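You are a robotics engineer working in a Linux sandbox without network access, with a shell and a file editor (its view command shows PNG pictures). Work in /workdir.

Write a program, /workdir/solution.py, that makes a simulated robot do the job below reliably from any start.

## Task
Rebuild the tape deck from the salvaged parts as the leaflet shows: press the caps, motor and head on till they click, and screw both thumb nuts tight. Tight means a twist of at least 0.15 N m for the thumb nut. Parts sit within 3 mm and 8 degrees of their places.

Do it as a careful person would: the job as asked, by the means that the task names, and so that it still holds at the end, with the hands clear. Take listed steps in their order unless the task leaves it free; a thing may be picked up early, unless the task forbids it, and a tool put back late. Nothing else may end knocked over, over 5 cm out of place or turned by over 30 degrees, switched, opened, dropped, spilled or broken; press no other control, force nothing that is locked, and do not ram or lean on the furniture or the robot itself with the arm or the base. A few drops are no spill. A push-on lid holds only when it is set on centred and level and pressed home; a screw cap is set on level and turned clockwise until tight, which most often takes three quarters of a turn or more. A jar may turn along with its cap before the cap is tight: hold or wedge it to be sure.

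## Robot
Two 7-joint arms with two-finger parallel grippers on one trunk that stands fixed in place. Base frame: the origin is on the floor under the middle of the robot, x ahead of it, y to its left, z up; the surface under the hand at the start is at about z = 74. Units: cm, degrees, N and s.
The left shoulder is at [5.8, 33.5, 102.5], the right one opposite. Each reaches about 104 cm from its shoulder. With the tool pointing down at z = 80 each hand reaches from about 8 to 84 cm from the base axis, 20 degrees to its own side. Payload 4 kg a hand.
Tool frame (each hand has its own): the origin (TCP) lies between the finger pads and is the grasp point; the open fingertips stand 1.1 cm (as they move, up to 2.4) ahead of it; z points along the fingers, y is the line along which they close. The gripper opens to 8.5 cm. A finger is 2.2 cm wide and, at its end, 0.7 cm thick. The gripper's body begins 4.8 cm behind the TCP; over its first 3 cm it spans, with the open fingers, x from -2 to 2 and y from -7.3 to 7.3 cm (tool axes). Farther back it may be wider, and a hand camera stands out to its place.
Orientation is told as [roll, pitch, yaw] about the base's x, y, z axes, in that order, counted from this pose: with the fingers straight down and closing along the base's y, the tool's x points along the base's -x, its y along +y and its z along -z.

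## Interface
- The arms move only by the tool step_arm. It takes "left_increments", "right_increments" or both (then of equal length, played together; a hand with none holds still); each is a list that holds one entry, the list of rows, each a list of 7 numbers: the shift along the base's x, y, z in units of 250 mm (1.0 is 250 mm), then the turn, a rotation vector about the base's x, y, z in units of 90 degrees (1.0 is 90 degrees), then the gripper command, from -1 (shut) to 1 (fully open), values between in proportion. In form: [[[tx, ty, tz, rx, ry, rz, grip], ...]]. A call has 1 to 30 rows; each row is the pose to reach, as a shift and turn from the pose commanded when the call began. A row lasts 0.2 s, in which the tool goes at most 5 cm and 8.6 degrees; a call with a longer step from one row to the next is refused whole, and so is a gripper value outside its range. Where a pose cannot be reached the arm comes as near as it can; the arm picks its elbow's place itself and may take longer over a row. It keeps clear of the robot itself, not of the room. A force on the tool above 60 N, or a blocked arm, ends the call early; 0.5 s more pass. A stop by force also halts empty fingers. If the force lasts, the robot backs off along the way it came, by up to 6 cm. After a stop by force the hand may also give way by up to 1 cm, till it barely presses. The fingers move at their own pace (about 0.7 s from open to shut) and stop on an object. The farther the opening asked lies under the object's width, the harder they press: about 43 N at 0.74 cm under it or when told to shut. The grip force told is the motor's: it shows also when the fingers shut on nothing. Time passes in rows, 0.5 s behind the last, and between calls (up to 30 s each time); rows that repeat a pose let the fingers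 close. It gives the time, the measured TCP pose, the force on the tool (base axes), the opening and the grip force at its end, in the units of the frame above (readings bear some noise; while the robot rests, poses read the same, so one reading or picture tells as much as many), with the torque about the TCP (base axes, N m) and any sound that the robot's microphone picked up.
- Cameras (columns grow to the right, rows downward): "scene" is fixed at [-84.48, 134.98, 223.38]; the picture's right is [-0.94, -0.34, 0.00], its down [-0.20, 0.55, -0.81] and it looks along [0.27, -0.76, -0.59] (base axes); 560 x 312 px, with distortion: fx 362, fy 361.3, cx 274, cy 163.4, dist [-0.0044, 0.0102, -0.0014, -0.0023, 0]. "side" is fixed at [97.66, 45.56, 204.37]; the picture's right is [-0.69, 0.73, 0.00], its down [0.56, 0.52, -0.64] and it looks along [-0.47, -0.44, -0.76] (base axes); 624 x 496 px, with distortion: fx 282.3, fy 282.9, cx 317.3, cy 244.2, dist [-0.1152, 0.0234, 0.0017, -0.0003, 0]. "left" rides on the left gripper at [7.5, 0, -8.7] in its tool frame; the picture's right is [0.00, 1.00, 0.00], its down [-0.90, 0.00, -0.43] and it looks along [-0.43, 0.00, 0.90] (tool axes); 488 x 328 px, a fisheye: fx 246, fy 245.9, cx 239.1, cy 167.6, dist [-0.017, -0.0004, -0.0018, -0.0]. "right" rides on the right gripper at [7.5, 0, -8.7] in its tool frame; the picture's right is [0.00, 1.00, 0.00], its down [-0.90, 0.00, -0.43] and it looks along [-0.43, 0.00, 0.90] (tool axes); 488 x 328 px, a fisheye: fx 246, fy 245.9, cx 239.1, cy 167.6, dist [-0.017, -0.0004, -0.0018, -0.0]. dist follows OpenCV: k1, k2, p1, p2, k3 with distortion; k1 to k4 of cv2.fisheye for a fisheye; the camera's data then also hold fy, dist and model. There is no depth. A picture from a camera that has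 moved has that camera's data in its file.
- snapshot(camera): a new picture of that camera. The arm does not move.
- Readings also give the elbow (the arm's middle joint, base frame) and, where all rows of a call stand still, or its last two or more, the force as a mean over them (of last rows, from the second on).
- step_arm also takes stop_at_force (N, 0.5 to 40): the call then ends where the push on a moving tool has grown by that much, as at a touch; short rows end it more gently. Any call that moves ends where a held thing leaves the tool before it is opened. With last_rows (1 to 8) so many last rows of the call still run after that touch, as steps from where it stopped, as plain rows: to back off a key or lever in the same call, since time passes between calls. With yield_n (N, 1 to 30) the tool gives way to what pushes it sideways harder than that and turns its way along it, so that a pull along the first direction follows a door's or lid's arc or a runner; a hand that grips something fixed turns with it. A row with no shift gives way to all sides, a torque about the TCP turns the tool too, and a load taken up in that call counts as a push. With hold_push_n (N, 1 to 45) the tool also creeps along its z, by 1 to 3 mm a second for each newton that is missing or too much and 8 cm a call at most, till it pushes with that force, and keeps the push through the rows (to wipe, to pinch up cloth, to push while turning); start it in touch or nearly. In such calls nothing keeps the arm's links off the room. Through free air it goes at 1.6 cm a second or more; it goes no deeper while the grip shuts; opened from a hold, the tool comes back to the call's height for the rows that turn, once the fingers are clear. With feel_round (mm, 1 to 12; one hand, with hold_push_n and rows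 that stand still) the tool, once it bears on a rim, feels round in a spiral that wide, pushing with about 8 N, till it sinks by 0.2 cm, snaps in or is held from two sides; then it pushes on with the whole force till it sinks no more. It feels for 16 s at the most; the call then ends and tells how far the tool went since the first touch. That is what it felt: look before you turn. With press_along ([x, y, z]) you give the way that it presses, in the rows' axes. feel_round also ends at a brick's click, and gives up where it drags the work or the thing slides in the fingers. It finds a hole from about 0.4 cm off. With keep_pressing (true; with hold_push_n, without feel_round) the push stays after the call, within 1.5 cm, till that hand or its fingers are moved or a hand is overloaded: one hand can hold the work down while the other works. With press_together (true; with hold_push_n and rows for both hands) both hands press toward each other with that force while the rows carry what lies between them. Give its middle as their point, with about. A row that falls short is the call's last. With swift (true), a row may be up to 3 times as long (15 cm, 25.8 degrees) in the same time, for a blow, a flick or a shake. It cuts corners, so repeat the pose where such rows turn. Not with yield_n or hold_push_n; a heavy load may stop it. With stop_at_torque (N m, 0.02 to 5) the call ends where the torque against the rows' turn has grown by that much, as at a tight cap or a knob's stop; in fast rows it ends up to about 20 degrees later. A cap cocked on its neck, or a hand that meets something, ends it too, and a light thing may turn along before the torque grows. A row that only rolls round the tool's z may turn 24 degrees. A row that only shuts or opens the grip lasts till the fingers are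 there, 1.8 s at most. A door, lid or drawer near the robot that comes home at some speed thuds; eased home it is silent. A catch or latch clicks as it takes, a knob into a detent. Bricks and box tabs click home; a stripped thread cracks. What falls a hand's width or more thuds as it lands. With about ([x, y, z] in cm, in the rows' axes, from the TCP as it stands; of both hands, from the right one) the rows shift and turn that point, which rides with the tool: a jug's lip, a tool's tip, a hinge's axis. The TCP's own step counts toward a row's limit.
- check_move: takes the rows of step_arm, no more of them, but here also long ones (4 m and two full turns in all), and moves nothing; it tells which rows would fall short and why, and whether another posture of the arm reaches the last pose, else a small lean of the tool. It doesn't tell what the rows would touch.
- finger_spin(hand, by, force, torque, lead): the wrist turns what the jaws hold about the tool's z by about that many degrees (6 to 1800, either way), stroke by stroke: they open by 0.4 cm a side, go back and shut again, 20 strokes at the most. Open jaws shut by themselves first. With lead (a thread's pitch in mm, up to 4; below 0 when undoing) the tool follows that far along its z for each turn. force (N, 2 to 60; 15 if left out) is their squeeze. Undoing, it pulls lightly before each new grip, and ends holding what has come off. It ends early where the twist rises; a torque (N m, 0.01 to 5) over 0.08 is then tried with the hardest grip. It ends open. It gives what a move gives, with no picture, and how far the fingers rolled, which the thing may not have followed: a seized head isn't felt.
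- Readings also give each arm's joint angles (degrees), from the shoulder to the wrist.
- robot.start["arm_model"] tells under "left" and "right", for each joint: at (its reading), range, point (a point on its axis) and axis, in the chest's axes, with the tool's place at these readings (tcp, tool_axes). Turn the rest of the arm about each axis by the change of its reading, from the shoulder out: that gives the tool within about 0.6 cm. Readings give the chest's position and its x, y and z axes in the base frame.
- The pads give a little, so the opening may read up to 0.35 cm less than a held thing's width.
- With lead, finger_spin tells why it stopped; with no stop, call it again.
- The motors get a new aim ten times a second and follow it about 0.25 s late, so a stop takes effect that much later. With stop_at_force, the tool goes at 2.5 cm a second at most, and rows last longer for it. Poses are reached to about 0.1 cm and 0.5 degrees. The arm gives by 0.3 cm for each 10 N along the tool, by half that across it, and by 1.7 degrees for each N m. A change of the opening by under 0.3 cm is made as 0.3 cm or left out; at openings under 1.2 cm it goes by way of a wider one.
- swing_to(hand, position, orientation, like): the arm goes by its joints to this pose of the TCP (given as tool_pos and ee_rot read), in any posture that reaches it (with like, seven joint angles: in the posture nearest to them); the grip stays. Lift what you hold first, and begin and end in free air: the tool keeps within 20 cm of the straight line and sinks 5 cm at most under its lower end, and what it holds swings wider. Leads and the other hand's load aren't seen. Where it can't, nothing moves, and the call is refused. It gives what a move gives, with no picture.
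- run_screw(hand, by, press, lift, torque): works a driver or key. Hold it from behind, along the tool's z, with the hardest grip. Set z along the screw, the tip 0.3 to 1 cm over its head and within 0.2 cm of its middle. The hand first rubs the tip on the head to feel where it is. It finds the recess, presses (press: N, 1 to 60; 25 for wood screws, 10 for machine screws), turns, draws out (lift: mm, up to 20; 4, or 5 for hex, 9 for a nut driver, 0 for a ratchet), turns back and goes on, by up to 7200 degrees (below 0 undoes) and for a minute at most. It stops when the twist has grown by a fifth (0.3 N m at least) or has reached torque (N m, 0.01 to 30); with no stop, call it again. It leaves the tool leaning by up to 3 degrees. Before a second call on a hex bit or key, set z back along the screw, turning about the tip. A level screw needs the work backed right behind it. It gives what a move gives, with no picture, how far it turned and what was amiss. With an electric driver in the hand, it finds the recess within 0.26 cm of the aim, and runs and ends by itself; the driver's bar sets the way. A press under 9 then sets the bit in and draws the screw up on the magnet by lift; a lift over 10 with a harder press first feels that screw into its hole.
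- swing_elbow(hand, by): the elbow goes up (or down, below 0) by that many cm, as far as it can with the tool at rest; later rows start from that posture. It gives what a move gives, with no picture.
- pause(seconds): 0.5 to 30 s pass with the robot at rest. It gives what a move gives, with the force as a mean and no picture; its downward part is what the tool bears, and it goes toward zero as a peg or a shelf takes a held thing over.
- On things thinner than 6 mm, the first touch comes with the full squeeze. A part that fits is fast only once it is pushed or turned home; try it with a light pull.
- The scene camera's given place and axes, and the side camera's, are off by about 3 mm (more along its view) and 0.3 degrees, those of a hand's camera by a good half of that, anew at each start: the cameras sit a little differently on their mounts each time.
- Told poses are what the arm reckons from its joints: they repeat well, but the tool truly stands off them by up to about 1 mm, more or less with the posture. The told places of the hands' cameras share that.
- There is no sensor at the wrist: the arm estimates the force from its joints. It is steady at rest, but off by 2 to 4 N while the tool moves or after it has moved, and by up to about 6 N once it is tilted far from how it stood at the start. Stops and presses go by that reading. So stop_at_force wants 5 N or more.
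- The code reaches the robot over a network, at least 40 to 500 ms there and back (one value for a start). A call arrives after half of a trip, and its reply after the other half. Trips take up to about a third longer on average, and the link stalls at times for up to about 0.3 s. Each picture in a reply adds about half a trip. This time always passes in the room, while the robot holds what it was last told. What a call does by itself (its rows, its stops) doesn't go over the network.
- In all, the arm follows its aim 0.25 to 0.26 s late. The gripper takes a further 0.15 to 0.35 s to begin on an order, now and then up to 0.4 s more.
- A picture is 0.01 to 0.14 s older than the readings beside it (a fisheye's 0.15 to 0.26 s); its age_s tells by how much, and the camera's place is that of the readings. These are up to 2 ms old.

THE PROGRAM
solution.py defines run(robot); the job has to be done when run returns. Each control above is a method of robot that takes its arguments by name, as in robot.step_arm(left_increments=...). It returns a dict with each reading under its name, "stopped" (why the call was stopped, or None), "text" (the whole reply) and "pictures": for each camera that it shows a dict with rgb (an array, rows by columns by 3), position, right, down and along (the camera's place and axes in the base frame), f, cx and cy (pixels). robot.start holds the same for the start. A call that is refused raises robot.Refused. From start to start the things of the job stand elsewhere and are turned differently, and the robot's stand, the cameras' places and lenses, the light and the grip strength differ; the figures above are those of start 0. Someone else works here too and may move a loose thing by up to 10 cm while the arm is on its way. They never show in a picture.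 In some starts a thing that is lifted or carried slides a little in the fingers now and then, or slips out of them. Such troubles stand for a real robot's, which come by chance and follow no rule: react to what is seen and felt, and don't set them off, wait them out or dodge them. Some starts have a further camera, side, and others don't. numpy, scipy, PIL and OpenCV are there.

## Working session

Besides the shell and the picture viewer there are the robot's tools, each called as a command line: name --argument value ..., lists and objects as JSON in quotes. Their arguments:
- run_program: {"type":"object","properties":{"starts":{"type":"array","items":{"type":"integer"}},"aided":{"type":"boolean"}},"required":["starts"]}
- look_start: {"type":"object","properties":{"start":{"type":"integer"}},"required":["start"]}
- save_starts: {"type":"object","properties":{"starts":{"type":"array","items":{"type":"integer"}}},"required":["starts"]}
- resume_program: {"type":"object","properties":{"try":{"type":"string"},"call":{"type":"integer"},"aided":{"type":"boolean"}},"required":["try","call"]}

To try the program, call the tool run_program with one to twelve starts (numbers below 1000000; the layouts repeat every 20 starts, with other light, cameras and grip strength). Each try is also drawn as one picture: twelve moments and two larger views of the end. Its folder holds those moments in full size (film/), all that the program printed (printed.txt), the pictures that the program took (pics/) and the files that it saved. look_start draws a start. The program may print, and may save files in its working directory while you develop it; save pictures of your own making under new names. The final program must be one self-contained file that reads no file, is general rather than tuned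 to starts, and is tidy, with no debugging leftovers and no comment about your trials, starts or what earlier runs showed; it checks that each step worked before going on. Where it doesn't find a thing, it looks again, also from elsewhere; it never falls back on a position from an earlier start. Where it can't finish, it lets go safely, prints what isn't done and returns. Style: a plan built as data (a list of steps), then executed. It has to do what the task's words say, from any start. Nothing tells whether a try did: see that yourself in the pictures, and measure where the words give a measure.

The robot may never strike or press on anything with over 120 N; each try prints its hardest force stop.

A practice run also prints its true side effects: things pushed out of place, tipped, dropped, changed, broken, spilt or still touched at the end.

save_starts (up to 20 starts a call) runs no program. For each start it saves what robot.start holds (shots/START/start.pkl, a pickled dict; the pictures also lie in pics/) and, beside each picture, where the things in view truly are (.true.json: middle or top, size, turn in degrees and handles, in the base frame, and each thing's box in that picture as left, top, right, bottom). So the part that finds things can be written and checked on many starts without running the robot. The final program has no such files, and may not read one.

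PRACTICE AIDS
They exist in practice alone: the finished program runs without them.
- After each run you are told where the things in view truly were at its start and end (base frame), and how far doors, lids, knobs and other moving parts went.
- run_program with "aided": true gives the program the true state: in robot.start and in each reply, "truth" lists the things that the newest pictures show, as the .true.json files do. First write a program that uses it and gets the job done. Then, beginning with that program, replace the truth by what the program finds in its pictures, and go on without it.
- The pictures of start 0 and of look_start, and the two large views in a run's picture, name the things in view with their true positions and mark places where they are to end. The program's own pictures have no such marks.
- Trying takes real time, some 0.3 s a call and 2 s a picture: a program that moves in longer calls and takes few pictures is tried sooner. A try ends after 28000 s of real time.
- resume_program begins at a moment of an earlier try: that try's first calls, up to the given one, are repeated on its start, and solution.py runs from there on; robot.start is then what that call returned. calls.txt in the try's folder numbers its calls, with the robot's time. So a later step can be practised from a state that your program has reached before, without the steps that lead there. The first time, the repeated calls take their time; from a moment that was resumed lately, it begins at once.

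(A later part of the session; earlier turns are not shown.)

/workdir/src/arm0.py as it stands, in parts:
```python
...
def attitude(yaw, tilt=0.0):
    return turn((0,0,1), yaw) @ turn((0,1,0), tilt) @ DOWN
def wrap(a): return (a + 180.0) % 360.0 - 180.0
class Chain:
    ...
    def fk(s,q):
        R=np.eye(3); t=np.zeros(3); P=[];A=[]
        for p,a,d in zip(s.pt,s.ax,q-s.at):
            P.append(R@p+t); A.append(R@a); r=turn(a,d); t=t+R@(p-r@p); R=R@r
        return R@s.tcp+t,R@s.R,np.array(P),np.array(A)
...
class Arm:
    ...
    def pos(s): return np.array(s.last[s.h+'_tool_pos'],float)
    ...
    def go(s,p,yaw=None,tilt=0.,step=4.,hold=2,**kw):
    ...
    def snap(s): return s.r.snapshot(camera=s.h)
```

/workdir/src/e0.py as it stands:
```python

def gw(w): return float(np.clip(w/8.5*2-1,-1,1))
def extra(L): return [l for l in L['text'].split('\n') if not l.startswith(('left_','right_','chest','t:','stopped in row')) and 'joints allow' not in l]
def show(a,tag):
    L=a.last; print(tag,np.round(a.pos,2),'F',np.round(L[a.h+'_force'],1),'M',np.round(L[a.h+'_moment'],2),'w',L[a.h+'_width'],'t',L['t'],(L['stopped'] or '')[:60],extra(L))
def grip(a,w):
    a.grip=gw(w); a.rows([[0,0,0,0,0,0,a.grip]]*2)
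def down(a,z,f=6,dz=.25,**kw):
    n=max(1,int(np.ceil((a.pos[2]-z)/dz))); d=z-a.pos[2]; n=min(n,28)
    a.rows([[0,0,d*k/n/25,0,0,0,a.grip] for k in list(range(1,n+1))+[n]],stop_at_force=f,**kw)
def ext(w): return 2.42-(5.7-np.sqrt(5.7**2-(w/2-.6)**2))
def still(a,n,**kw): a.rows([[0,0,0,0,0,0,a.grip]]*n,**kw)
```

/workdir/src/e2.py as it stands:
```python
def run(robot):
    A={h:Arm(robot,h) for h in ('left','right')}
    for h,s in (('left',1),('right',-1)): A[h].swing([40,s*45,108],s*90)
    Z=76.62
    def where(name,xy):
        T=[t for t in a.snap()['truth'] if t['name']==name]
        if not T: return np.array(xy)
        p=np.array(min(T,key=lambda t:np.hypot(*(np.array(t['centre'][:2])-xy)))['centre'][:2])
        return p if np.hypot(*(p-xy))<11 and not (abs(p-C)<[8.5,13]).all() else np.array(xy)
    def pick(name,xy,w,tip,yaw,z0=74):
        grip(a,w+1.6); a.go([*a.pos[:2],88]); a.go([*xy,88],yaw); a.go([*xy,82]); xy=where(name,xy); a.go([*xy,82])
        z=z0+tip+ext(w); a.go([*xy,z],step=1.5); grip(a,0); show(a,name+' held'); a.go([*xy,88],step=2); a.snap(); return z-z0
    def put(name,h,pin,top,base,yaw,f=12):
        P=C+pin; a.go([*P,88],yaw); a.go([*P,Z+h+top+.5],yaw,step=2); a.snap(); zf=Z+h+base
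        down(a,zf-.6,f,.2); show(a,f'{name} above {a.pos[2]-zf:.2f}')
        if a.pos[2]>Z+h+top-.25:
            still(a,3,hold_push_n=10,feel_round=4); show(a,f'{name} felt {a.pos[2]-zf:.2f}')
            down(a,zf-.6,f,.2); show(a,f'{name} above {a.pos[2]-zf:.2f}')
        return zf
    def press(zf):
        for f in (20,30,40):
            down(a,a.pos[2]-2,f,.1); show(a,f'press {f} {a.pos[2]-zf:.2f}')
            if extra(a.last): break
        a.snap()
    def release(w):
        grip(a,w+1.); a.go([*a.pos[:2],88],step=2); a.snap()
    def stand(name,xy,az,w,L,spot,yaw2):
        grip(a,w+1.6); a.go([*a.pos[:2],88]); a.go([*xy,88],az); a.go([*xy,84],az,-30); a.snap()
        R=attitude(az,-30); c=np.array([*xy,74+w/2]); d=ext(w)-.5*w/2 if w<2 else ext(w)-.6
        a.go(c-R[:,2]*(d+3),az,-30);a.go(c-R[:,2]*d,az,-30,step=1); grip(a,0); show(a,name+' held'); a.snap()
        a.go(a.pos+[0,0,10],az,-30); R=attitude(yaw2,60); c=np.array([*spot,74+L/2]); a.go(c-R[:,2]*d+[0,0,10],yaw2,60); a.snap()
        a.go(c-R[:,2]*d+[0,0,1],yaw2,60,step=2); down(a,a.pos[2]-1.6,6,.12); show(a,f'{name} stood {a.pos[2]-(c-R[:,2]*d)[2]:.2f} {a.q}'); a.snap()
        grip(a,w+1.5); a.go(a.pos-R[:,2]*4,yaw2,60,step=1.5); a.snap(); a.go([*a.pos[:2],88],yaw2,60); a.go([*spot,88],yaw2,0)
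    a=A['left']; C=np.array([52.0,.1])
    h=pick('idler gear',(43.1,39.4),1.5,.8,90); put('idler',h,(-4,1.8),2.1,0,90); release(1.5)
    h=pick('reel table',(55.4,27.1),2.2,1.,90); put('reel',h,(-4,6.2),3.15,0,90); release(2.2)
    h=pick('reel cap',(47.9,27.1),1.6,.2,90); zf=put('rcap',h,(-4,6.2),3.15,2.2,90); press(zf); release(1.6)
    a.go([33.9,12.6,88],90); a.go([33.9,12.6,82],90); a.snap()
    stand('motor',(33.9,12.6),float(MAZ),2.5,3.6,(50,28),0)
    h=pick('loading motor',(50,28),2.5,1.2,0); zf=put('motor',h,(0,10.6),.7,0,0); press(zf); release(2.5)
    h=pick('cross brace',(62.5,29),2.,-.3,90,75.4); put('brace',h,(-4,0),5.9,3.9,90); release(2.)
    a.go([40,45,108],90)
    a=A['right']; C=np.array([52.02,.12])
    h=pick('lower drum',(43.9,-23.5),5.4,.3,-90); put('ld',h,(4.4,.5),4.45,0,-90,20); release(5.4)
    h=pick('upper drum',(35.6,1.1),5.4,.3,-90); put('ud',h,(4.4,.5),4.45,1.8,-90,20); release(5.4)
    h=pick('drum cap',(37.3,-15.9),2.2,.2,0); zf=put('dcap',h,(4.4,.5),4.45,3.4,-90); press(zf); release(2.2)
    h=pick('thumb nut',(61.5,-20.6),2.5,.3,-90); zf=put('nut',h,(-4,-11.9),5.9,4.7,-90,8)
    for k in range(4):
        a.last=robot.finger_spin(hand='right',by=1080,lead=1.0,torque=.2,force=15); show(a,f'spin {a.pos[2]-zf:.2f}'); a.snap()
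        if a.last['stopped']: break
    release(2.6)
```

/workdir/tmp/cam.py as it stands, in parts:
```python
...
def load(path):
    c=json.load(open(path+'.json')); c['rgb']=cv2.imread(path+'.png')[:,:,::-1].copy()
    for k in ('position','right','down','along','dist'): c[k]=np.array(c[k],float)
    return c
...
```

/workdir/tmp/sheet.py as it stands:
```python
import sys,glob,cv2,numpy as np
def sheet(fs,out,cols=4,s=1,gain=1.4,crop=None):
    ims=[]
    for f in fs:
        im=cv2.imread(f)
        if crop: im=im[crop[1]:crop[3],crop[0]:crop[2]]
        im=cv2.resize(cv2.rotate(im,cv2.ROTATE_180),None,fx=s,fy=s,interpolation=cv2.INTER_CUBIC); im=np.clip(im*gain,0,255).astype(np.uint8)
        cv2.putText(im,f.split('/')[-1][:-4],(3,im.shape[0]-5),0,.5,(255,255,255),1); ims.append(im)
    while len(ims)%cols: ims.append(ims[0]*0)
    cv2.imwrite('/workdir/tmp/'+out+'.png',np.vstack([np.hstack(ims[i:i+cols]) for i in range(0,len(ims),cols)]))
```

View /workdir/tmp/v0.png

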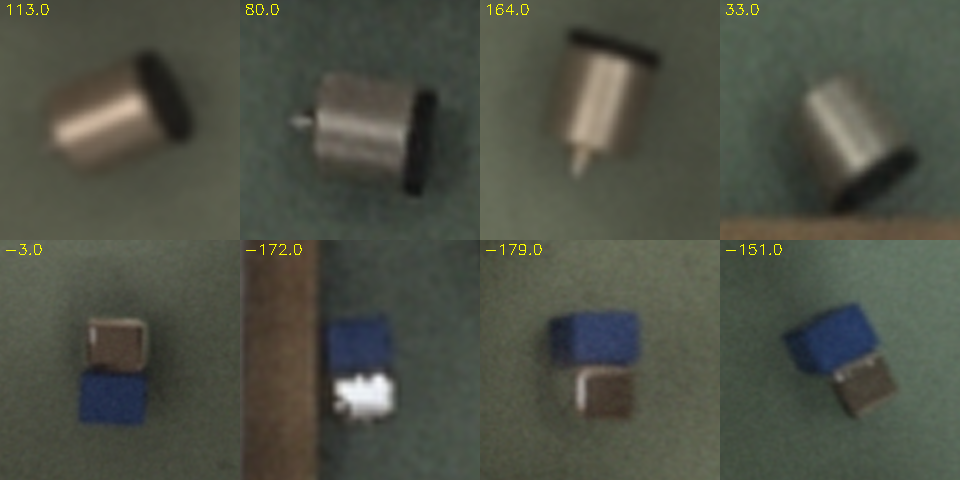

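```bash
cd /workdir && sed -i "s/float(MAZ),2.5,3.6,(50,28),0)/-95,2.5,3.6,(43,39),90)/; s/pick('loading motor',(50,28),2.5,1.2,0)/pick('loading motor',(43,39),2.5,1.2,90)/" src/e2.py && cat src/arm0.py src/e0.py src/e2.py > solution.py
```

```text
(no output)
```

run_program --starts '[16]' --aided true

```text
start 16: the program ran to its end; ended at 507 s after 199 calls; force stops 1, the hardest at 60 N; side effects: none; picture: runs/010_start16/film.png
truly, at the start (base frame, cm): reel table middle [55.4, 27.1, 75.1], turned 171.0 degrees; idler gear middle [43.1, 39.4, 75.0], turned -92.0 degrees; guide roller middle [33.1, -7.2, 75.2], turned -47.0 degrees; reel table middle [36.9, 19.8, 75.1], turned -82.0 degrees; idler gear middle [66.0, 12.5, 75.0], turned -149.0 degrees; guide roller middle [47.9, -30.6, 75.2], turned 158.0 degrees; cam gear middle [51.4, 35.6, 75.0], turned 39.0 degrees; capstan flywheel middle [61.1, -41.6, 75.1], turned 124.0 degrees; pinch roller middle [53.5, -17.6, 75.0], turned -49.0 degrees; lower drum middle [43.9, -23.5, 74.9], turned -108.0 degrees; upper drum middle [35.6, 1.1, 74.8], turned -23.0 degrees; cross brace middle [62.5, 29.0, 75.8], turned -90.0 degrees; loading motor middle [33.9, 12.6, 75.2], turned 85.0 degrees; audio head middle [67.5, -5.0, 74.8], turned 96.0 degrees; drum cap middle [37.3, -15.9, 74.7], turned 133.0 degrees; reel cap middle [47.9, 27.1, 74.6], turned -170.0 degrees
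truly, at the end (base frame, cm): reel table middle [48.0, 6.3, 77.7], turned 171.0 degrees; idler gear middle [48.0, 1.9, 77.6], turned -92.0 degrees; guide roller middle [33.1, -7.2, 75.2], turned -47.0 degrees; reel table middle [36.9, 19.8, 75.1], turned -82.0 degrees; idler gear middle [66.0, 12.5, 75.0], turned -149.0 degrees; guide roller middle [47.9, -30.6, 75.2], turned 158.0 degrees; cam gear middle [51.4, 35.6, 75.0], turned 39.0 degrees; capstan flywheel middle [61.1, -41.6, 75.1], turned 124.0 degrees; pinch roller middle [53.5, -17.6, 75.0], turned -49.0 degrees; lower drum middle [56.4, 0.6, 77.5], turned -105.0 degrees; upper drum middle [56.4, 0.6, 79.2], turned -24.0 degrees; cross brace middle [48.1, 0.1, 81.0], turned -90.0 degrees; loading motor middle [50.4, 29.6, 75.3], turned 0.0 degrees; audio head middle [67.5, -5.0, 74.8], turned 96.0 degrees; drum cap middle [56.4, 0.5, 80.9], turned 40.0 degrees; thumb nut middle [47.2, -36.6, 74.7], turned -30.0 degrees
67.3 stopped in row 18 (left hand): the force on the tool changed []
press 40 -1.05 [51.99 10.6  79.15] F [-7.8  3.7 37.5] M [0.61 0.15 0.38] w 0.0 t 172.2  []
cross brace held [62.48 29.01 77.53] F [ 1.1  0.4 -0.1] M [-0.06  0.03  0.3 ] w 1.99 t 192.9  []
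brace above 0.09 [48.07  0.1  82.72] F [ 0.  -0.8  1.6] M [-0.18 -0.05  0.26] w 1.99 t 203.6 stopped in row 17 (left hand): the force on the tool changed []
lower drum held [ 43.88 -23.47  76.34] F [-0.3 -2.3  1. ] M [ 0.17 -0.13 -0.04] w 5.28 t 223.0  []
ld above 0.64 [56.4   0.58 79.58] F [-0.6 -1.8 -0.7] M [ 0.04 -0.15  0.07] w 5.21 t 235.9 stopped in row 29 (right hand): the force on the tool change []
upper drum held [35.58  1.13 76.35] F [ 0.5 -1.3  1.2] M [ 0.25 -0.01 -0.03] w 5.35 t 251.1  []
ud above 0.02 [56.43  0.6  80.76] F [-2.6 -2.8 10.7] M [-0.11 -0.03  0.04] w 5.35 t 262.0  []
drum cap held [ 37.34 -15.89  76.64] F [-0.2 -0.2  0.7] M [ 0.08 -0.15 -0.03] w 2.21 t 279.0  []
dcap above 0.23 [56.45  0.52 82.85] F [ 0.8 -2.2  3.5] M [-0.08  0.1  -0.04] w 2.21 t 289.0 stopped in row 9 (right hand): the force on the tool changed []
press 20 0.23 [56.45  0.52 82.85] F [-0.4 -2.5  3. ] M [-0.1   0.05 -0.05] w 2.21 t 292.5 stopped in row 14 (right hand): the force on the tool change []
press 30 -0.21 [56.45  0.62 82.41] F [-7.1 -6.8 26.3] M [-0.09  0.24  0.01] w 2.21 t 297.3  []
press 40 -0.17 [56.44  0.62 82.45] F [-1.4 -1.3  2.7] M [-0.03  0.19 -0.01] w 2.21 t 302.1 stopped in row 21 (right hand): the force on the tool passed ['stops so far: 1, the hardest at 60 N']
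thumb nut held [ 60.97 -20.72  76.71] F [ 0.1 -2.   2.8] M [ 0.25 -0.06 -0.01] w 2.48 t 317.6  ['stops so far: 1, the hardest at 60 N']
nut above 0.70 [ 48.02 -11.79  84.7 ] F [ 0.9 -1.2  0.4] M [0.13 0.04 0.06] w 2.44 t 325.8 stopped in row 9 (right hand): the force on the tool changed ['stops so far: 1, the hardest at 60 N']
spin 0.43 [ 48.01 -11.78  84.43] F [ 1.2 -0.3 -1.2] M [0.05 0.21 0.03] w 3.72 t 391.3  ['stops so far: 1, the hardest at 60 N', 'fingers rolled: 990.0', 'strokes: 6']
spin 0.33 [ 48.12 -11.79  84.33] F [ 1.8 -0.6 -0.7] M [0.14 0.12 0.  ] w 3.72 t 451.5  ['stops so far: 1, the hardest at 60 N', 'fingers rolled: 720.0', 'strokes: 5']
spin 0.32 [ 47.98 -11.77  84.32] F [ 0.5 -1.7  0.7] M [ 0.18  0.08 -0.03] w 3.64 t 503.7 the twist at the wrist rose to the torque asked for ['stops so far: 1, the hardest at 60 N', 'fingers rolled: 424.0', 'strokes: 5', 'stopped: the twist at the wrist rose to the torque asked for']
```

```bash
cd /workdir && cut -c1-220 runs/010_start16/printed.txt | head -24; cd tmp; python3 -c "
from sheet import *
fs=[f for f in sorted(glob.glob('../runs/010_start16/pics/*.png')) if '/000_' not in f]
print([f[-13:-4] for f in fs])
sheet(fs[8:24]+fs[-16:-8]+fs[-4:],'v0',4,1,1.5)"
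```

```text
idler gear held [43.   39.33 77.24] F [ 0.2  0.4 -0.1] M [-0.04 -0.02  0.18] w 1.6 t 19.6  []
idler above -0.01 [48.04  1.76 79.83] F [-0.8 -2.3 11.1] M [-0.08  0.07  0.33] w 1.6 t 30.8  []
reel table held [55.37 27.14 77.41] F [-0.8 -0.7  0.2] M [ 0.16 -0.27  0.28] w 2.16 t 46.6  []
reel above -0.02 [48.04  6.3  80.  ] F [-0.1 -0.1  0.3] M [-0.03 -0.22  0.16] w 2.16 t 58.4 stopped in row 23 (left hand): the force on the tool changed []
reel cap held [47.91 27.13 76.58] F [ 1.  -0.1  0. ] M [ 0.03 -0.06  0.33] w 1.56 t 72.9  []
rcap above 0.16 [48.05  6.25 81.6 ] F [ 1.3 -1.2  1.1] M [ 0.13 -0.1   0.2 ] w 1.56 t 82.2 stopped in row 12 (left hand): the force on the tool changed []
press 20 0.15 [48.05  6.22 81.59] F [ 0.5 -1.1  2.2] M [ 0.08 -0.05  0.17] w 1.56 t 85.3 stopped in row 13 (left hand): the force on the tool changed []
press 30 -0.20 [48.05  6.15 81.24] F [ 1.2 -1.2  1. ] M [0.08 0.01 0.12] w 1.56 t 90.0 stopped in row 20 (left hand): the force on the tool changed []
press 40 -0.06 [48.04  6.17 81.38] F [-0.4  0.5  3.4] M [-0.09 -0.04  0.08] w 1.56 t 94.1 stopped in row 18 (left hand): the force on the tool changed []
motor held [34.   13.52 76.78] F [-1.1  0.6  0.1] M [-0.22 -0.23  0.35] w 2.48 t 117.7  []
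motor stood 0.03 [-78.5  95.  -75.2  90.4  32.4  71.7  96.7] [43.01 40.53 76.72] F [ 0.  -0.2 -0.9] M [-0.08 -0.1   0.16] w 2.48 t 132.2 stopped in row 12 (left hand): the force on the tool changed []
loading motor held [42.93 38.98 77.59] F [1.3 0.2 0.8] M [0.13 0.09 0.16] w 2.48 t 149.6  []
motor above -0.55 [52.05 10.66 79.65] F [1.  0.  0.4] M [-0.01  0.23  0.24] w 0.0 t 159.4  []
press 20 -1.02 [52.02 10.64 79.18] F [ 1.9 -0.9  0.3] M [0.1  0.29 0.34] w 0.0 t 163.2 stopped in row 16 (left hand): the force on the tool changed []
press 30 -1.06 [52.01 10.6  79.14] F [ 1.3 -0.8  2.4] M [0.06 0.15 0.23] w 0.0 t 167.3 stopped in row 18 (left hand): the force on the tool changed []
press 40 -1.05 [51.99 10.6  79.15] F [-7.8  3.7 37.5] M [0.61 0.15 0.38] w 0.0 t 172.2  []
cross brace held [62.48 29.01 77.53] F [ 1.1  0.4 -0.1] M [-0.06  0.03  0.3 ] w 1.99 t 192.9  []
brace above 0.09 [48.07  0.1  82.72] F [ 0.  -0.8  1.6] M [-0.18 -0.05  0.26] w 1.99 t 203.6 stopped in row 17 (left hand): the force on the tool changed []
lower drum held [ 43.88 -23.47  76.34] F [-0.3 -2.3  1. ] M [ 0.17 -0.13 -0.04] w 5.28 t 223.0  []
ld above 0.64 [56.4   0.58 79.58] F [-0.6 -1.8 -0.7] M [ 0.04 -0.15  0.07] w 5.21 t 235.9 stopped in row 29 (right hand): the force on the tool change []
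upper drum held [35.58  1.13 76.35] F [ 0.5 -1.3  1.2] M [ 0.25 -0.01 -0.03] w 5.35 t 251.1  []
ud above 0.02 [56.43  0.6  80.76] F [-2.6 -2.8 10.7] M [-0.11 -0.03  0.04] w 5.35 t 262.0  []
drum cap held [ 37.34 -15.89  76.64] F [-0.2 -0.2  0.7] M [ 0.08 -0.15 -0.03] w 2.21 t 279.0  []
dcap above 0.23 [56.45  0.52 82.85] F [ 0.8 -2.2  3.5] M [-0.08  0.1  -0.04] w 2.21 t 289.0 stopped in row 9 (right hand): the force on the tool changed []
['/009_left', '/015_left', '/019_left', '/024_left', '/031_left', '/037_left', '/040_left', '/045_left', '/051_left', '/058_left', '/061_left', '/068_left', '/072_left', '/076_left', '/083_left', '/088_left', '/093_left', '/097_left', '/100_left', '/108_left', '/114_left', '/118_left', '/124_left', '/128_left', '/134_left', '/139_left', '/143_left', '/147_left', '154_right', '160_right', '163_right', '168_right', '173_right', '179_right', '182_right', '187_right', '192_right', '198_right', '201_right', '207_right', '210_right', '215_right', '221_right', '224_right', '228_right', '231_right', '234_right', '237_right']
```

View /workdir/tmp/v0.png

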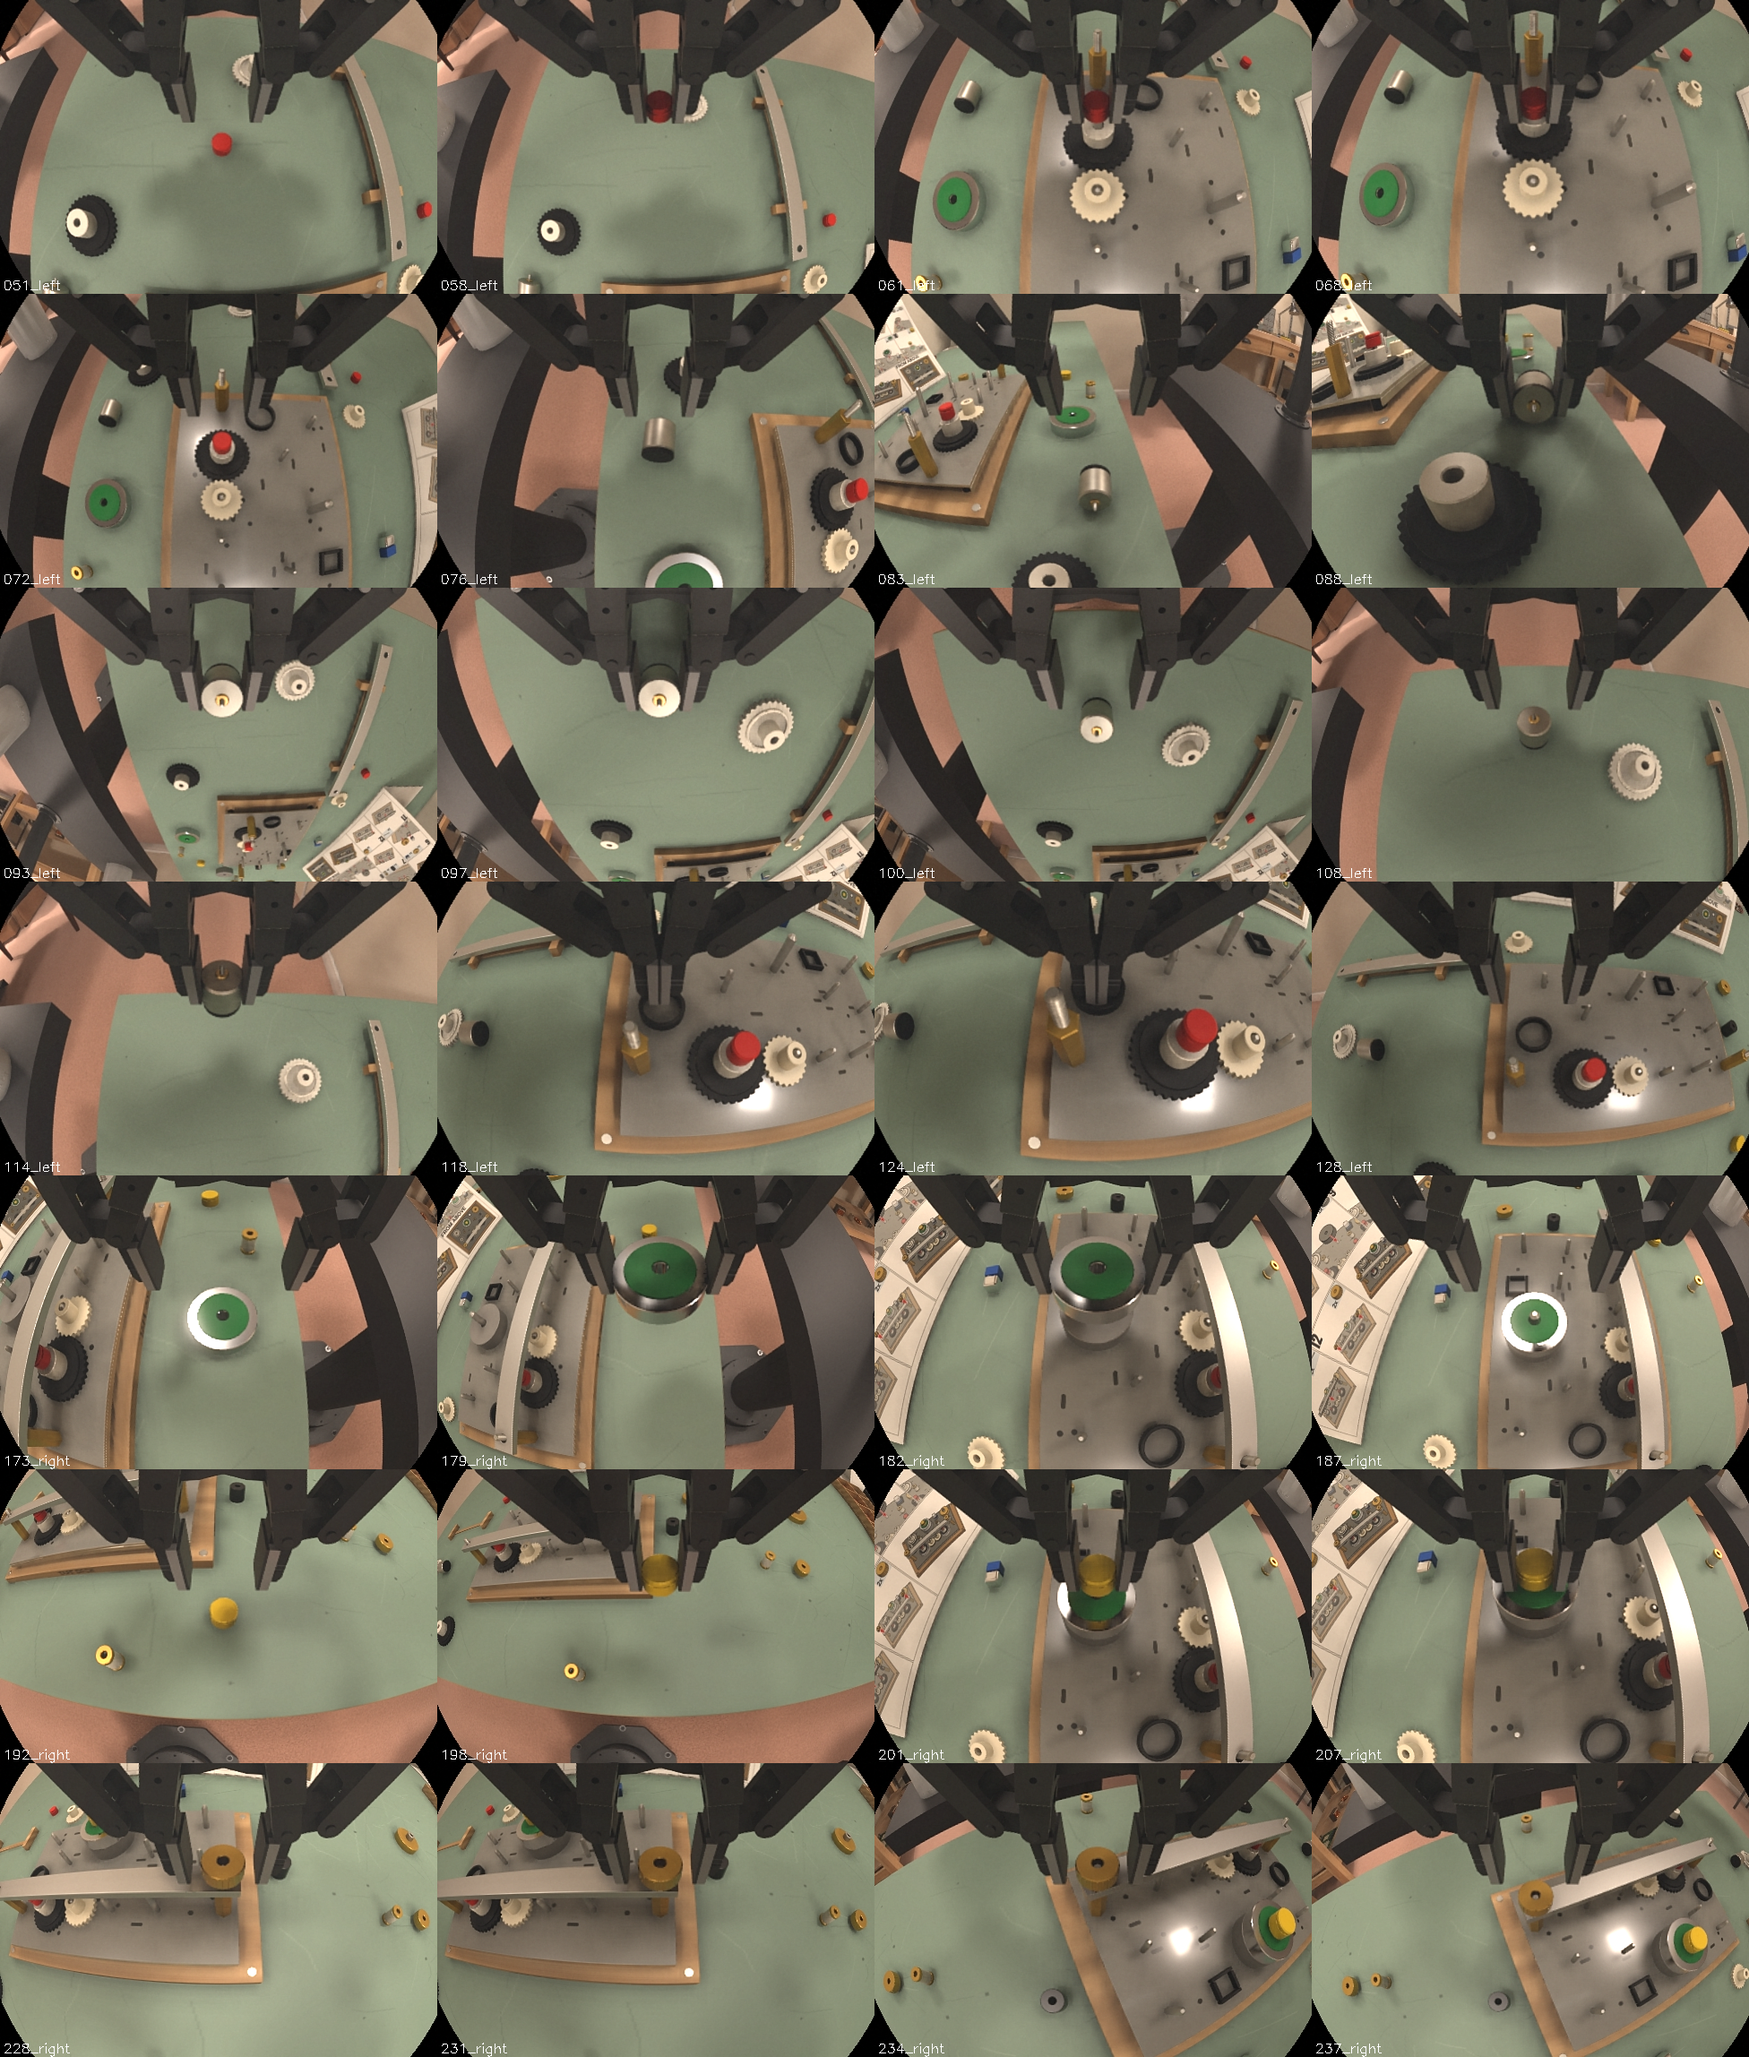

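```bash
cd /workdir && cat >> src/e0.py <<'E'
class Spy:
    def __init__(s,r): s.r=r; s.start=r.start; s.Refused=r.Refused; s.n=0
    def __getattr__(s,k):
        def f(**kw):
            L=getattr(s.r,k)(**kw)
            if k!='snapshot':
                s.n+=1; e=[l for l in extra(L) if not l.startswith('stops so far')]
                if e or L['stopped'] and 'as much as was asked' not in L['stopped']: print('   #',s.n,k,L['stopped'],e,[x for x in L if not x.startswith(('left_','right_','chest'))])
            return L
        return f
E
python3 - <<'E'
s=open('/workdir/src/e2.py').read()
s=s.replace("def run(robot):\n","def run(robot):\n    robot=Spy(robot)\n")
a=s.index("    def press(zf):"); b=s.index("    def release")
s=s[:a]+'''    def press(w,wp,top):
        grip(a,w+1.); p=a.pos; z=Z+top+ext(wp); a.go([*p[:2],z+1.5],step=2); a.snap(); grip(a,wp); down(a,z-.5,6,.12); show(a,f'touch {a.pos[2]-z:.2f}')
        for f in (15,25,35,45):
            still(a,8,hold_push_n=f); show(a,f'press {f} {a.pos[2]-z:.2f}')
        a.go([*p[:2],z+1],step=1); down(a,z-.5,6,.12); show(a,f'touch {a.pos[2]-z:.2f}'); a.go([*p[:2],z+3],step=1)
        a.snap()
'''+s[b:]
a=s.index("    a=A['left']")
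s=s[:a]+'''    a=A['left']; C=np.array([52.0,.1])
    h=pick('reel table',(55.4,27.1),2.2,1.,90); put('reel',h,(-4,6.2),3.15,0,90); release(2.2)
    h=pick('reel cap',(47.9,27.1),1.6,.2,90); zf=put('rcap',h,(-4,6.2),3.15,2.2,90); press(1.6,0,3.5); release(1.6)
    stand('motor',(33.9,12.6),-95,2.5,3.6,(42,28),90)
    h=pick('loading motor',(42,28),2.5,1.2,90); zf=put('motor',h,(0,10.6),.7,0,0); press(2.5,.9,2.8); release(2.5)
    a.go([40,45,108],90)
    a=A['right']; C=np.array([52.02,.12])
    h=pick('lower drum',(43.9,-23.5),5.4,.3,-90); put('ld',h,(4.4,.5),4.45,0,-90,20); release(5.4)
    h=pick('upper drum',(35.6,1.1),5.4,.3,-90); put('ud',h,(4.4,.5),4.45,1.8,-90,20); release(5.4)
    h=pick('drum cap',(37.3,-15.9),2.2,.2,0); zf=put('dcap',h,(4.4,.5),4.45,3.4,-90); press(2.2,0,4.8); release(2.2)
    stand('head',(67.5,-5),-84,1.6,2.6,(43,-24),-90)
    h=pick('audio head',(43,-24),1.6,1.0,-90); zf=put('head',h,(6.2,-4.9),.7,0,-90); press(1.6,0,2.6); release(1.6)
'''
open('/workdir/src/e3.py','w').write(s)
E
cat src/arm0.py src/e0.py src/e3.py > solution.py
```

```text
(no output)
```

run_program --starts '[16]' --aided true

```text
start 16: the program crashed; ended at 133 s after 76 calls; force stops 0; side effects: none; picture: runs/011_start16/film.png
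truly, at the start (base frame, cm): reel table middle [55.4, 27.1, 75.1], turned 171.0 degrees; idler gear middle [43.1, 39.4, 75.0], turned -92.0 degrees; guide roller middle [33.1, -7.2, 75.2], turned -47.0 degrees; reel table middle [36.9, 19.8, 75.1], turned -82.0 degrees; idler gear middle [66.0, 12.5, 75.0], turned -149.0 degrees; guide roller middle [47.9, -30.6, 75.2], turned 158.0 degrees; cam gear middle [51.4, 35.6, 75.0], turned 39.0 degrees; capstan flywheel middle [61.1, -41.6, 75.1], turned 124.0 degrees; pinch roller middle [53.5, -17.6, 75.0], turned -49.0 degrees; lower drum middle [43.9, -23.5, 74.9], turned -108.0 degrees; upper drum middle [35.6, 1.1, 74.8], turned -23.0 degrees; cross brace middle [62.5, 29.0, 75.8], turned -90.0 degrees; loading motor middle [33.9, 12.6, 75.2], turned 85.0 degrees; audio head middle [67.5, -5.0, 74.8], turned 96.0 degrees; drum cap middle [37.3, -15.9, 74.7], turned 133.0 degrees; reel cap middle [47.9, 27.1, 74.6], turned -170.0 degrees
truly, at the end (base frame, cm): reel table middle [48.0, 6.2, 77.7], turned 171.0 degrees; idler gear middle [43.1, 39.4, 75.0], turned -92.0 degrees; guide roller middle [33.1, -7.2, 75.2], turned -47.0 degrees; reel table middle [36.9, 19.8, 75.1], turned -82.0 degrees; idler gear middle [66.0, 12.5, 75.0], turned -149.0 degrees; guide roller middle [47.9, -30.6, 75.2], turned 158.0 degrees; cam gear middle [51.4, 35.6, 75.0], turned 39.0 degrees; capstan flywheel middle [61.1, -41.6, 75.1], turned 124.0 degrees; pinch roller middle [53.5, -17.6, 75.0], turned -49.0 degrees; lower drum middle [43.9, -23.5, 74.9], turned -108.0 degrees; upper drum middle [35.6, 1.1, 74.8], turned -23.0 degrees; cross brace middle [62.5, 29.0, 75.8], turned -90.0 degrees; loading motor middle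 [39.7, 26.4, 75.3], turned 130.0 degrees; audio head middle [67.5, -5.0, 74.8], turned 96.0 degrees; drum cap middle [37.3, -15.9, 74.7], turned 133.0 degrees; thumb nut middle [47.2, -36.6, 74.7], turned -30.0 degrees
70. ] [41.34 28.   78.85] F [-0.7 -1.2  0.1] M [ 0.27 -0.1   0.45] w 0.0 t 121.9  []
   # 56 step_arm None ['left hand out of reach, approached as far as the arm can: row 1 (row 1: joint 4 at its end (1 is at the shoulder); short by 0.2 cm and 7.0 degrees)'] ['stopped', 'text', 't', 'left hand out of reach, approached as far as the arm can', "left joints allow a turn about the tool's z of", 'truth', 'pictures']
   # 57 step_arm None ['left hand out of reach, approached as far as the arm can: row 1 (row 1: joint 4, 6, 7 at its end (1 is at the shoulder); short by 0.5 cm and 7.0 degrees)'] ['stopped', 'text', 't', 'left hand out of reach, approached as far as the arm can', "left joints allow a turn about the tool's z of", 'truth', 'pictures']
   # 58 step_arm None ['left hand out of reach, approached as far as the arm can: row 3 (row 3: joint 7 at its end (1 is at the shoulder); short by 0.4 cm and 7.0 degrees)'] ['stopped', 'text', 't', 'left hand out of reach, approached as far as the arm can', "left joints allow a turn about the tool's z of", 'truth', 'pictures']
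Traceback (most recent call last):
  File "solution.py", line 121, in run
    h=pick('loading motor',(42,28),2.5,1.2,90); zf=put('motor',h,(0,10.6),.7,0,0); press(2.5,.9,2.8); release(2.5)
  File "solution.py", line 93, in pick
    grip(a,w+1.6); a.go([*a.pos[:2],88]); a.go([*xy,88],yaw); a.go([*xy,82]); xy=where(name,xy); a.go([*xy,82])
                   ~~~~^^^^^^^^^^^^^^^^^
  File "solution.py", line 54, in go
    s.rows([[*(a-pb)/25,*Rotation.from_matrix(R@Rb.T).as_rotvec(degrees=True)/90,s.grip] for a,R in w],**kw); pb,Rb=w[-1]
    ~~~~~~^^^^^^^^^^^^^^^^^^^^^^^^^^^^^^^^^^^^^^^^^^^^^^^^^^^^^^^^^^^^^^^^^^^^^^^^^^^^^^^^^^^^^^^^^^^^^^^^^^
  File "solution.py", line 43, in rows
    s.last=s.r.step_arm(**{s.h+'_increments':[[[float(x) for x in r] for r in rows]]},**kw); return s.last
           ~~~~~~~~~~~~^^^^^^^^^^^^^^^^^^^^^^^^^^^^^^^^^^^^^^^^^^^^^^^^^^^^^^^^^^^^^^^^^^^^
  File "solution.py", line 76, in f
    L=getattr(s.r,k)(**kw)
Refused: row 1 steps farther than a row can; nothing moved
```

```bash
cd /workdir && cut -c1-330 runs/011_start16/printed.txt | head -40
```

```text
reel table held [55.39 27.13 77.35] F [0.7 0.1 0. ] M [-0.06  0.    0.16] w 2.16 t 20.5  []
reel above -0.06 [48.06  6.27 79.96] F [-2.7  1.8 11.2] M [0.08 0.2  0.3 ] w 2.16 t 32.0  []
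reel cap held [47.9  27.08 76.68] F [-0.8 -0.7 -0.1] M [ 0.14 -0.16  0.19] w 1.56 t 46.6  []
rcap above 0.27 [48.02  6.23 81.71] F [0.2 0.2 1.2] M [-0.21 -0.03  0.15] w 1.56 t 55.9 stopped in row 12 (left hand): the force on the tool changed []
touch 0.20 [48.02  6.27 82.71] F [0.5 1.  1.5] M [-0.07  0.01  0.21] w 0.0 t 64.0 stopped in row 15 (left hand): the force on the tool changed []
press 15 0.14 [48.06  6.19 82.65] F [-3.1  3.3 15.3] M [-0.02  0.12  0.2 ] w 0.0 t 66.2  []
   # 32 step_arm None ['heard: snap'] ['stopped', 'text', 't', "left joints allow a turn about the tool's z of", 'heard', 'truth', 'pictures']
press 25 0.03 [48.11  6.21 82.54] F [-5.4  5.5 24.2] M [0.05 0.24 0.22] w 0.0 t 68.4  ['heard: snap']
press 35 0.01 [48.12  6.21 82.52] F [-7.2  7.4 35.4] M [0.14 0.28 0.24] w 0.0 t 70.6  []
press 45 0.00 [48.15  6.2  82.51] F [-10.2   9.5  46.3] M [0.21 0.36 0.23] w 0.0 t 72.8  []
touch 0.06 [48.06  6.21 82.57] F [0.1 0.8 2.8] M [ 0.09 -0.08  0.13] w 0.0 t 75.8 stopped in row 5 (left hand): the force on the tool changed  []
motor held [33.98 13.48 76.76] F [-0.6  0.9 -0.2] M [-0.23 -0.14  0.03] w 2.48 t 96.6  []
   # 50 step_arm None ['left hand out of reach, approached as far as the arm can: row 1 (row 1: joint 4 at its end (1 is at the shoulder); short by 0.6 cm and 7.0 degrees)'] ['stopped', 'text', 't', 'left hand out of reach, approached as far as the arm can', "left joints allow a turn about the tool's z of", 'truth', 'pictures']
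   # 53 step_arm stopped in row 5 (left hand): the held thing left the tool; the commanded pose is now the measured one ['left hand out of reach, approached as far as the arm can: row 4 (row 4: joint 4 at its end (1 is at the shoulder); short by 0.1 cm and 3.0 degrees)'] ['stopped', 'text', 't', 'left hand out of reach, approach
motor stood 2.16 [ 16.3  67.  -47.1 144.7 102.3  97.  170. ] [41.34 28.   78.85] F [-0.7 -1.2  0.1] M [ 0.27 -0.1   0.45] w 0.0 t 121.9  []
   # 56 step_arm None ['left hand out of reach, approached as far as the arm can: row 1 (row 1: joint 4 at its end (1 is at the shoulder); short by 0.2 cm and 7.0 degrees)'] ['stopped', 'text', 't', 'left hand out of reach, approached as far as the arm can', "left joints allow a turn about the tool's z of", 'truth', 'pictures']
   # 57 step_arm None ['left hand out of reach, approached as far as the arm can: row 1 (row 1: joint 4, 6, 7 at its end (1 is at the shoulder); short by 0.5 cm and 7.0 degrees)'] ['stopped', 'text', 't', 'left hand out of reach, approached as far as the arm can', "left joints allow a turn about the tool's z of", 'truth', 'pictu
   # 58 step_arm None ['left hand out of reach, approached as far as the arm can: row 3 (row 3: joint 7 at its end (1 is at the shoulder); short by 0.4 cm and 7.0 degrees)'] ['stopped', 'text', 't', 'left hand out of reach, approached as far as the arm can', "left joints allow a turn about the tool's z of", 'truth', 'pictures']
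Traceback (most recent call last):
  File "solution.py", line 121, in run
    h=pick('loading motor',(42,28),2.5,1.2,90); zf=put('motor',h,(0,10.6),.7,0,0); press(2.5,.9,2.8); release(2.5)
  File "solution.py", line 93, in pick
    grip(a,w+1.6); a.go([*a.pos[:2],88]); a.go([*xy,88],yaw); a.go([*xy,82]); xy=where(name,xy); a.go([*xy,82])
                   ~~~~^^^^^^^^^^^^^^^^^
  File "solution.py", line 54, in go
    s.rows([[*(a-pb)/25,*Rotation.from_matrix(R@Rb.T).as_rotvec(degrees=True)/90,s.grip] for a,R in w],**kw); pb,Rb=w[-1]
    ~~~~~~^^^^^^^^^^^^^^^^^^^^^^^^^^^^^^^^^^^^^^^^^^^^^^^^^^^^^^^^^^^^^^^^^^^^^^^^^^^^^^^^^^^^^^^^^^^^^^^^^^
  File "solution.py", line 43, in rows
    s.last=s.r.step_arm(**{s.h+'_increments':[[[float(x) for x in r] for r in rows]]},**kw); return s.last
           ~~~~~~~~~~~~^^^^^^^^^^^^^^^^^^^^^^^^^^^^^^^^^^^^^^^^^^^^^^^^^^^^^^^^^^^^^^^^^^^^
  File "solution.py", line 76, in f
    L=getattr(s.r,k)(**kw)
```

```bash
cd /workdir
cd tmp && cat > v.py <<'E'
import sys,pickle; sys.path.insert(0,'../src')
from arm0 import *
np.set_printoptions(precision=1,suppress=True,linewidth=170)
st=pickle.load(open('../shots/0/start.pkl','rb')); print(st['arm_model']['left'])
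log,T=pickle.load(open('../runs/008_start0/log.pkl','rb'))
def sim(ch,q,p1,R1,dy,dt,y0,t0,W):
    p0=ch.fk(q)[0]; n=40; q=q.copy()
    for k in range(1,n+1):
        p=p0+(p1-p0)*k/n; R=attitude(y0+dy*k/n,t0+dt*k/n)
        for _ in range(2):
            t,r,P,A=ch.fk(q); e=np.r_[p-t,30*Rotation.from_matrix(R@r.T).as_rotvec()]
            J=np.c_[np.cross(A,t-P),30*A].T*W
            q+=np.degrees(W*(J.T@np.linalg.solve(J@J.T+.01*np.eye(6),e)))
    return q
for h in ('left','right'):
    ch=Chain(st['arm_model'][h],np.array(st['chest position'])); L=[r for tag,hh,r,c in log if hh==h and tag!='near']
    for a,b in zip(L,L[1:]):
        qa,qb=np.array(a[h+'_joint angles']),np.array(b[h+'_joint angles']); ea,eb=a[h+'_ee_rot'],b[h+'_ee_rot']
        dy=wrap(eb[2]-ea[2]); best=None
        for d in (dy,dy+360,dy-360):
            q=sim(ch,qa,np.array(b[h+'_tool_pos']),None,d,eb[1]-ea[1],ea[2],ea[1],np.ones(7))
            if best is None or abs(q-qb).max()<abs(best-qb).max(): best=q
        print(h,eb,qb,best-qb)
E
python3 v.py
```

```text
{'at': [-19.11, 32.15, -60.85, 77.22, 27.82, 86.19, 140.5], 'range': [[-175.0, 175.0], [-126.0, 126.0], [-175.0, 175.0], [2.0, 145.0], [-175.0, 175.0], [-117.0, 117.0], [-175.0, 175.0]], 'point': [[6.0, 33.0, -12.84], [5.82, 33.51, 0.0], [16.19, 37.77, 17.81], [26.43, 40.99, 35.92], [42.13, 27.32, 34.85], [50.28, 20.58, 34.16], [50.29, 20.57, 17.41]], 'axis': [[0.0, 0.0, -1.0], [-0.3273, 0.9449, 0.0], [0.5029, 0.1742, 0.8466], [0.5393, 0.7023, -0.4648], [0.77, -0.6347, -0.0656], [0.6361, 0.7716, 0.001], [0.0013, 0.0002, -1.0]], 'slides': [False, False, False, False, False, False, False], 'tcp': [50.31, 20.57, 3.2], 'tool_axes': [[-1.0, 0.0, -0.0013], [0.0, 1.0, 0.0002], [0.0013, 0.0002, -1.0]]}
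left [-0.1, -0.1, 90.1] [ 9.9 42.1 -3.9 56.7  2.7 81.3 76.8] [ 0.4  0.   0.8 -0.1 -0.5  0.1  0.2]
left [-0.1, -0.1, 90.0] [24.5 51.7 -4.  37.8  3.2 90.6 63.1] [ 0.1  0.   0.6 -0.3 -0.5  0.2  0.2]
left [0.3, 0.2, -0.2] [ 18.4  57.  -19.6  51.7  17.2  74.  145.8] [-0.7  0.  -1.5  0.3  1.1 -0.1 -0.5]
left [-0.1, 0.2, 90.2] [25.1 50.8  0.7 61.9 -0.7 67.1 65.5] [-0.5  0.1 -0.9 -0.1  0.7  0.1 -0.4]
left [0.0, -0.1, 179.8] [ 37.4  49.3  20.5  66.9 -16.9  66.7 -16.7] [ 0.7  0.2  1.4  0.1 -1.1  0.2  0.8]
left [-0.3, -25.1, 90.1] [42.8 58.3 10.4 51.7 11.4 85.5 51.4] [-0.4  0.1 -0.6 -0.4  0.3  0.4 -0.1]
right [0.0, -0.1, -90.0] [18.7 46.9 -5.3 47.6  4.  85.6 67.4] [ 0.3  0.   0.6 -0.  -0.5  0.   0.1]
right [0.1, 0.0, -89.9] [ 32.3  68.3  -3.9   1.7   4.  109.9  57.7] [ 0.   1.5  0.3 -3.6 -0.4  2.2  0.2]
right [0.1, 0.0, -0.2] [ 29.8  65.5 -14.2  31.1  13.   84.1 142.7] [ 0.2  0.1  0.4 -0.2 -0.4  0.2  0. ]
right [-0.1, 0.0, -89.9] [32.5 59.  -0.5 44.2  0.3 76.9 57.3] [ 0.3 -0.1  0.9  0.2 -0.7 -0.2  0.3]
right [0.1, 0.2, 179.9] [ 42.3  56.7  18.2  50.7 -15.5  74.4 -27.9] [-0.2 -0.1 -0.6  0.2  0.4 -0.2 -0.2]
right [0.1, -25.1, -90.0] [ 41.3  82.3 -94.9  11.1 110.4 117.7  43. ] [   6.2   -6.6  121.4    1.2 -116.5   -8.2    8.9]
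```

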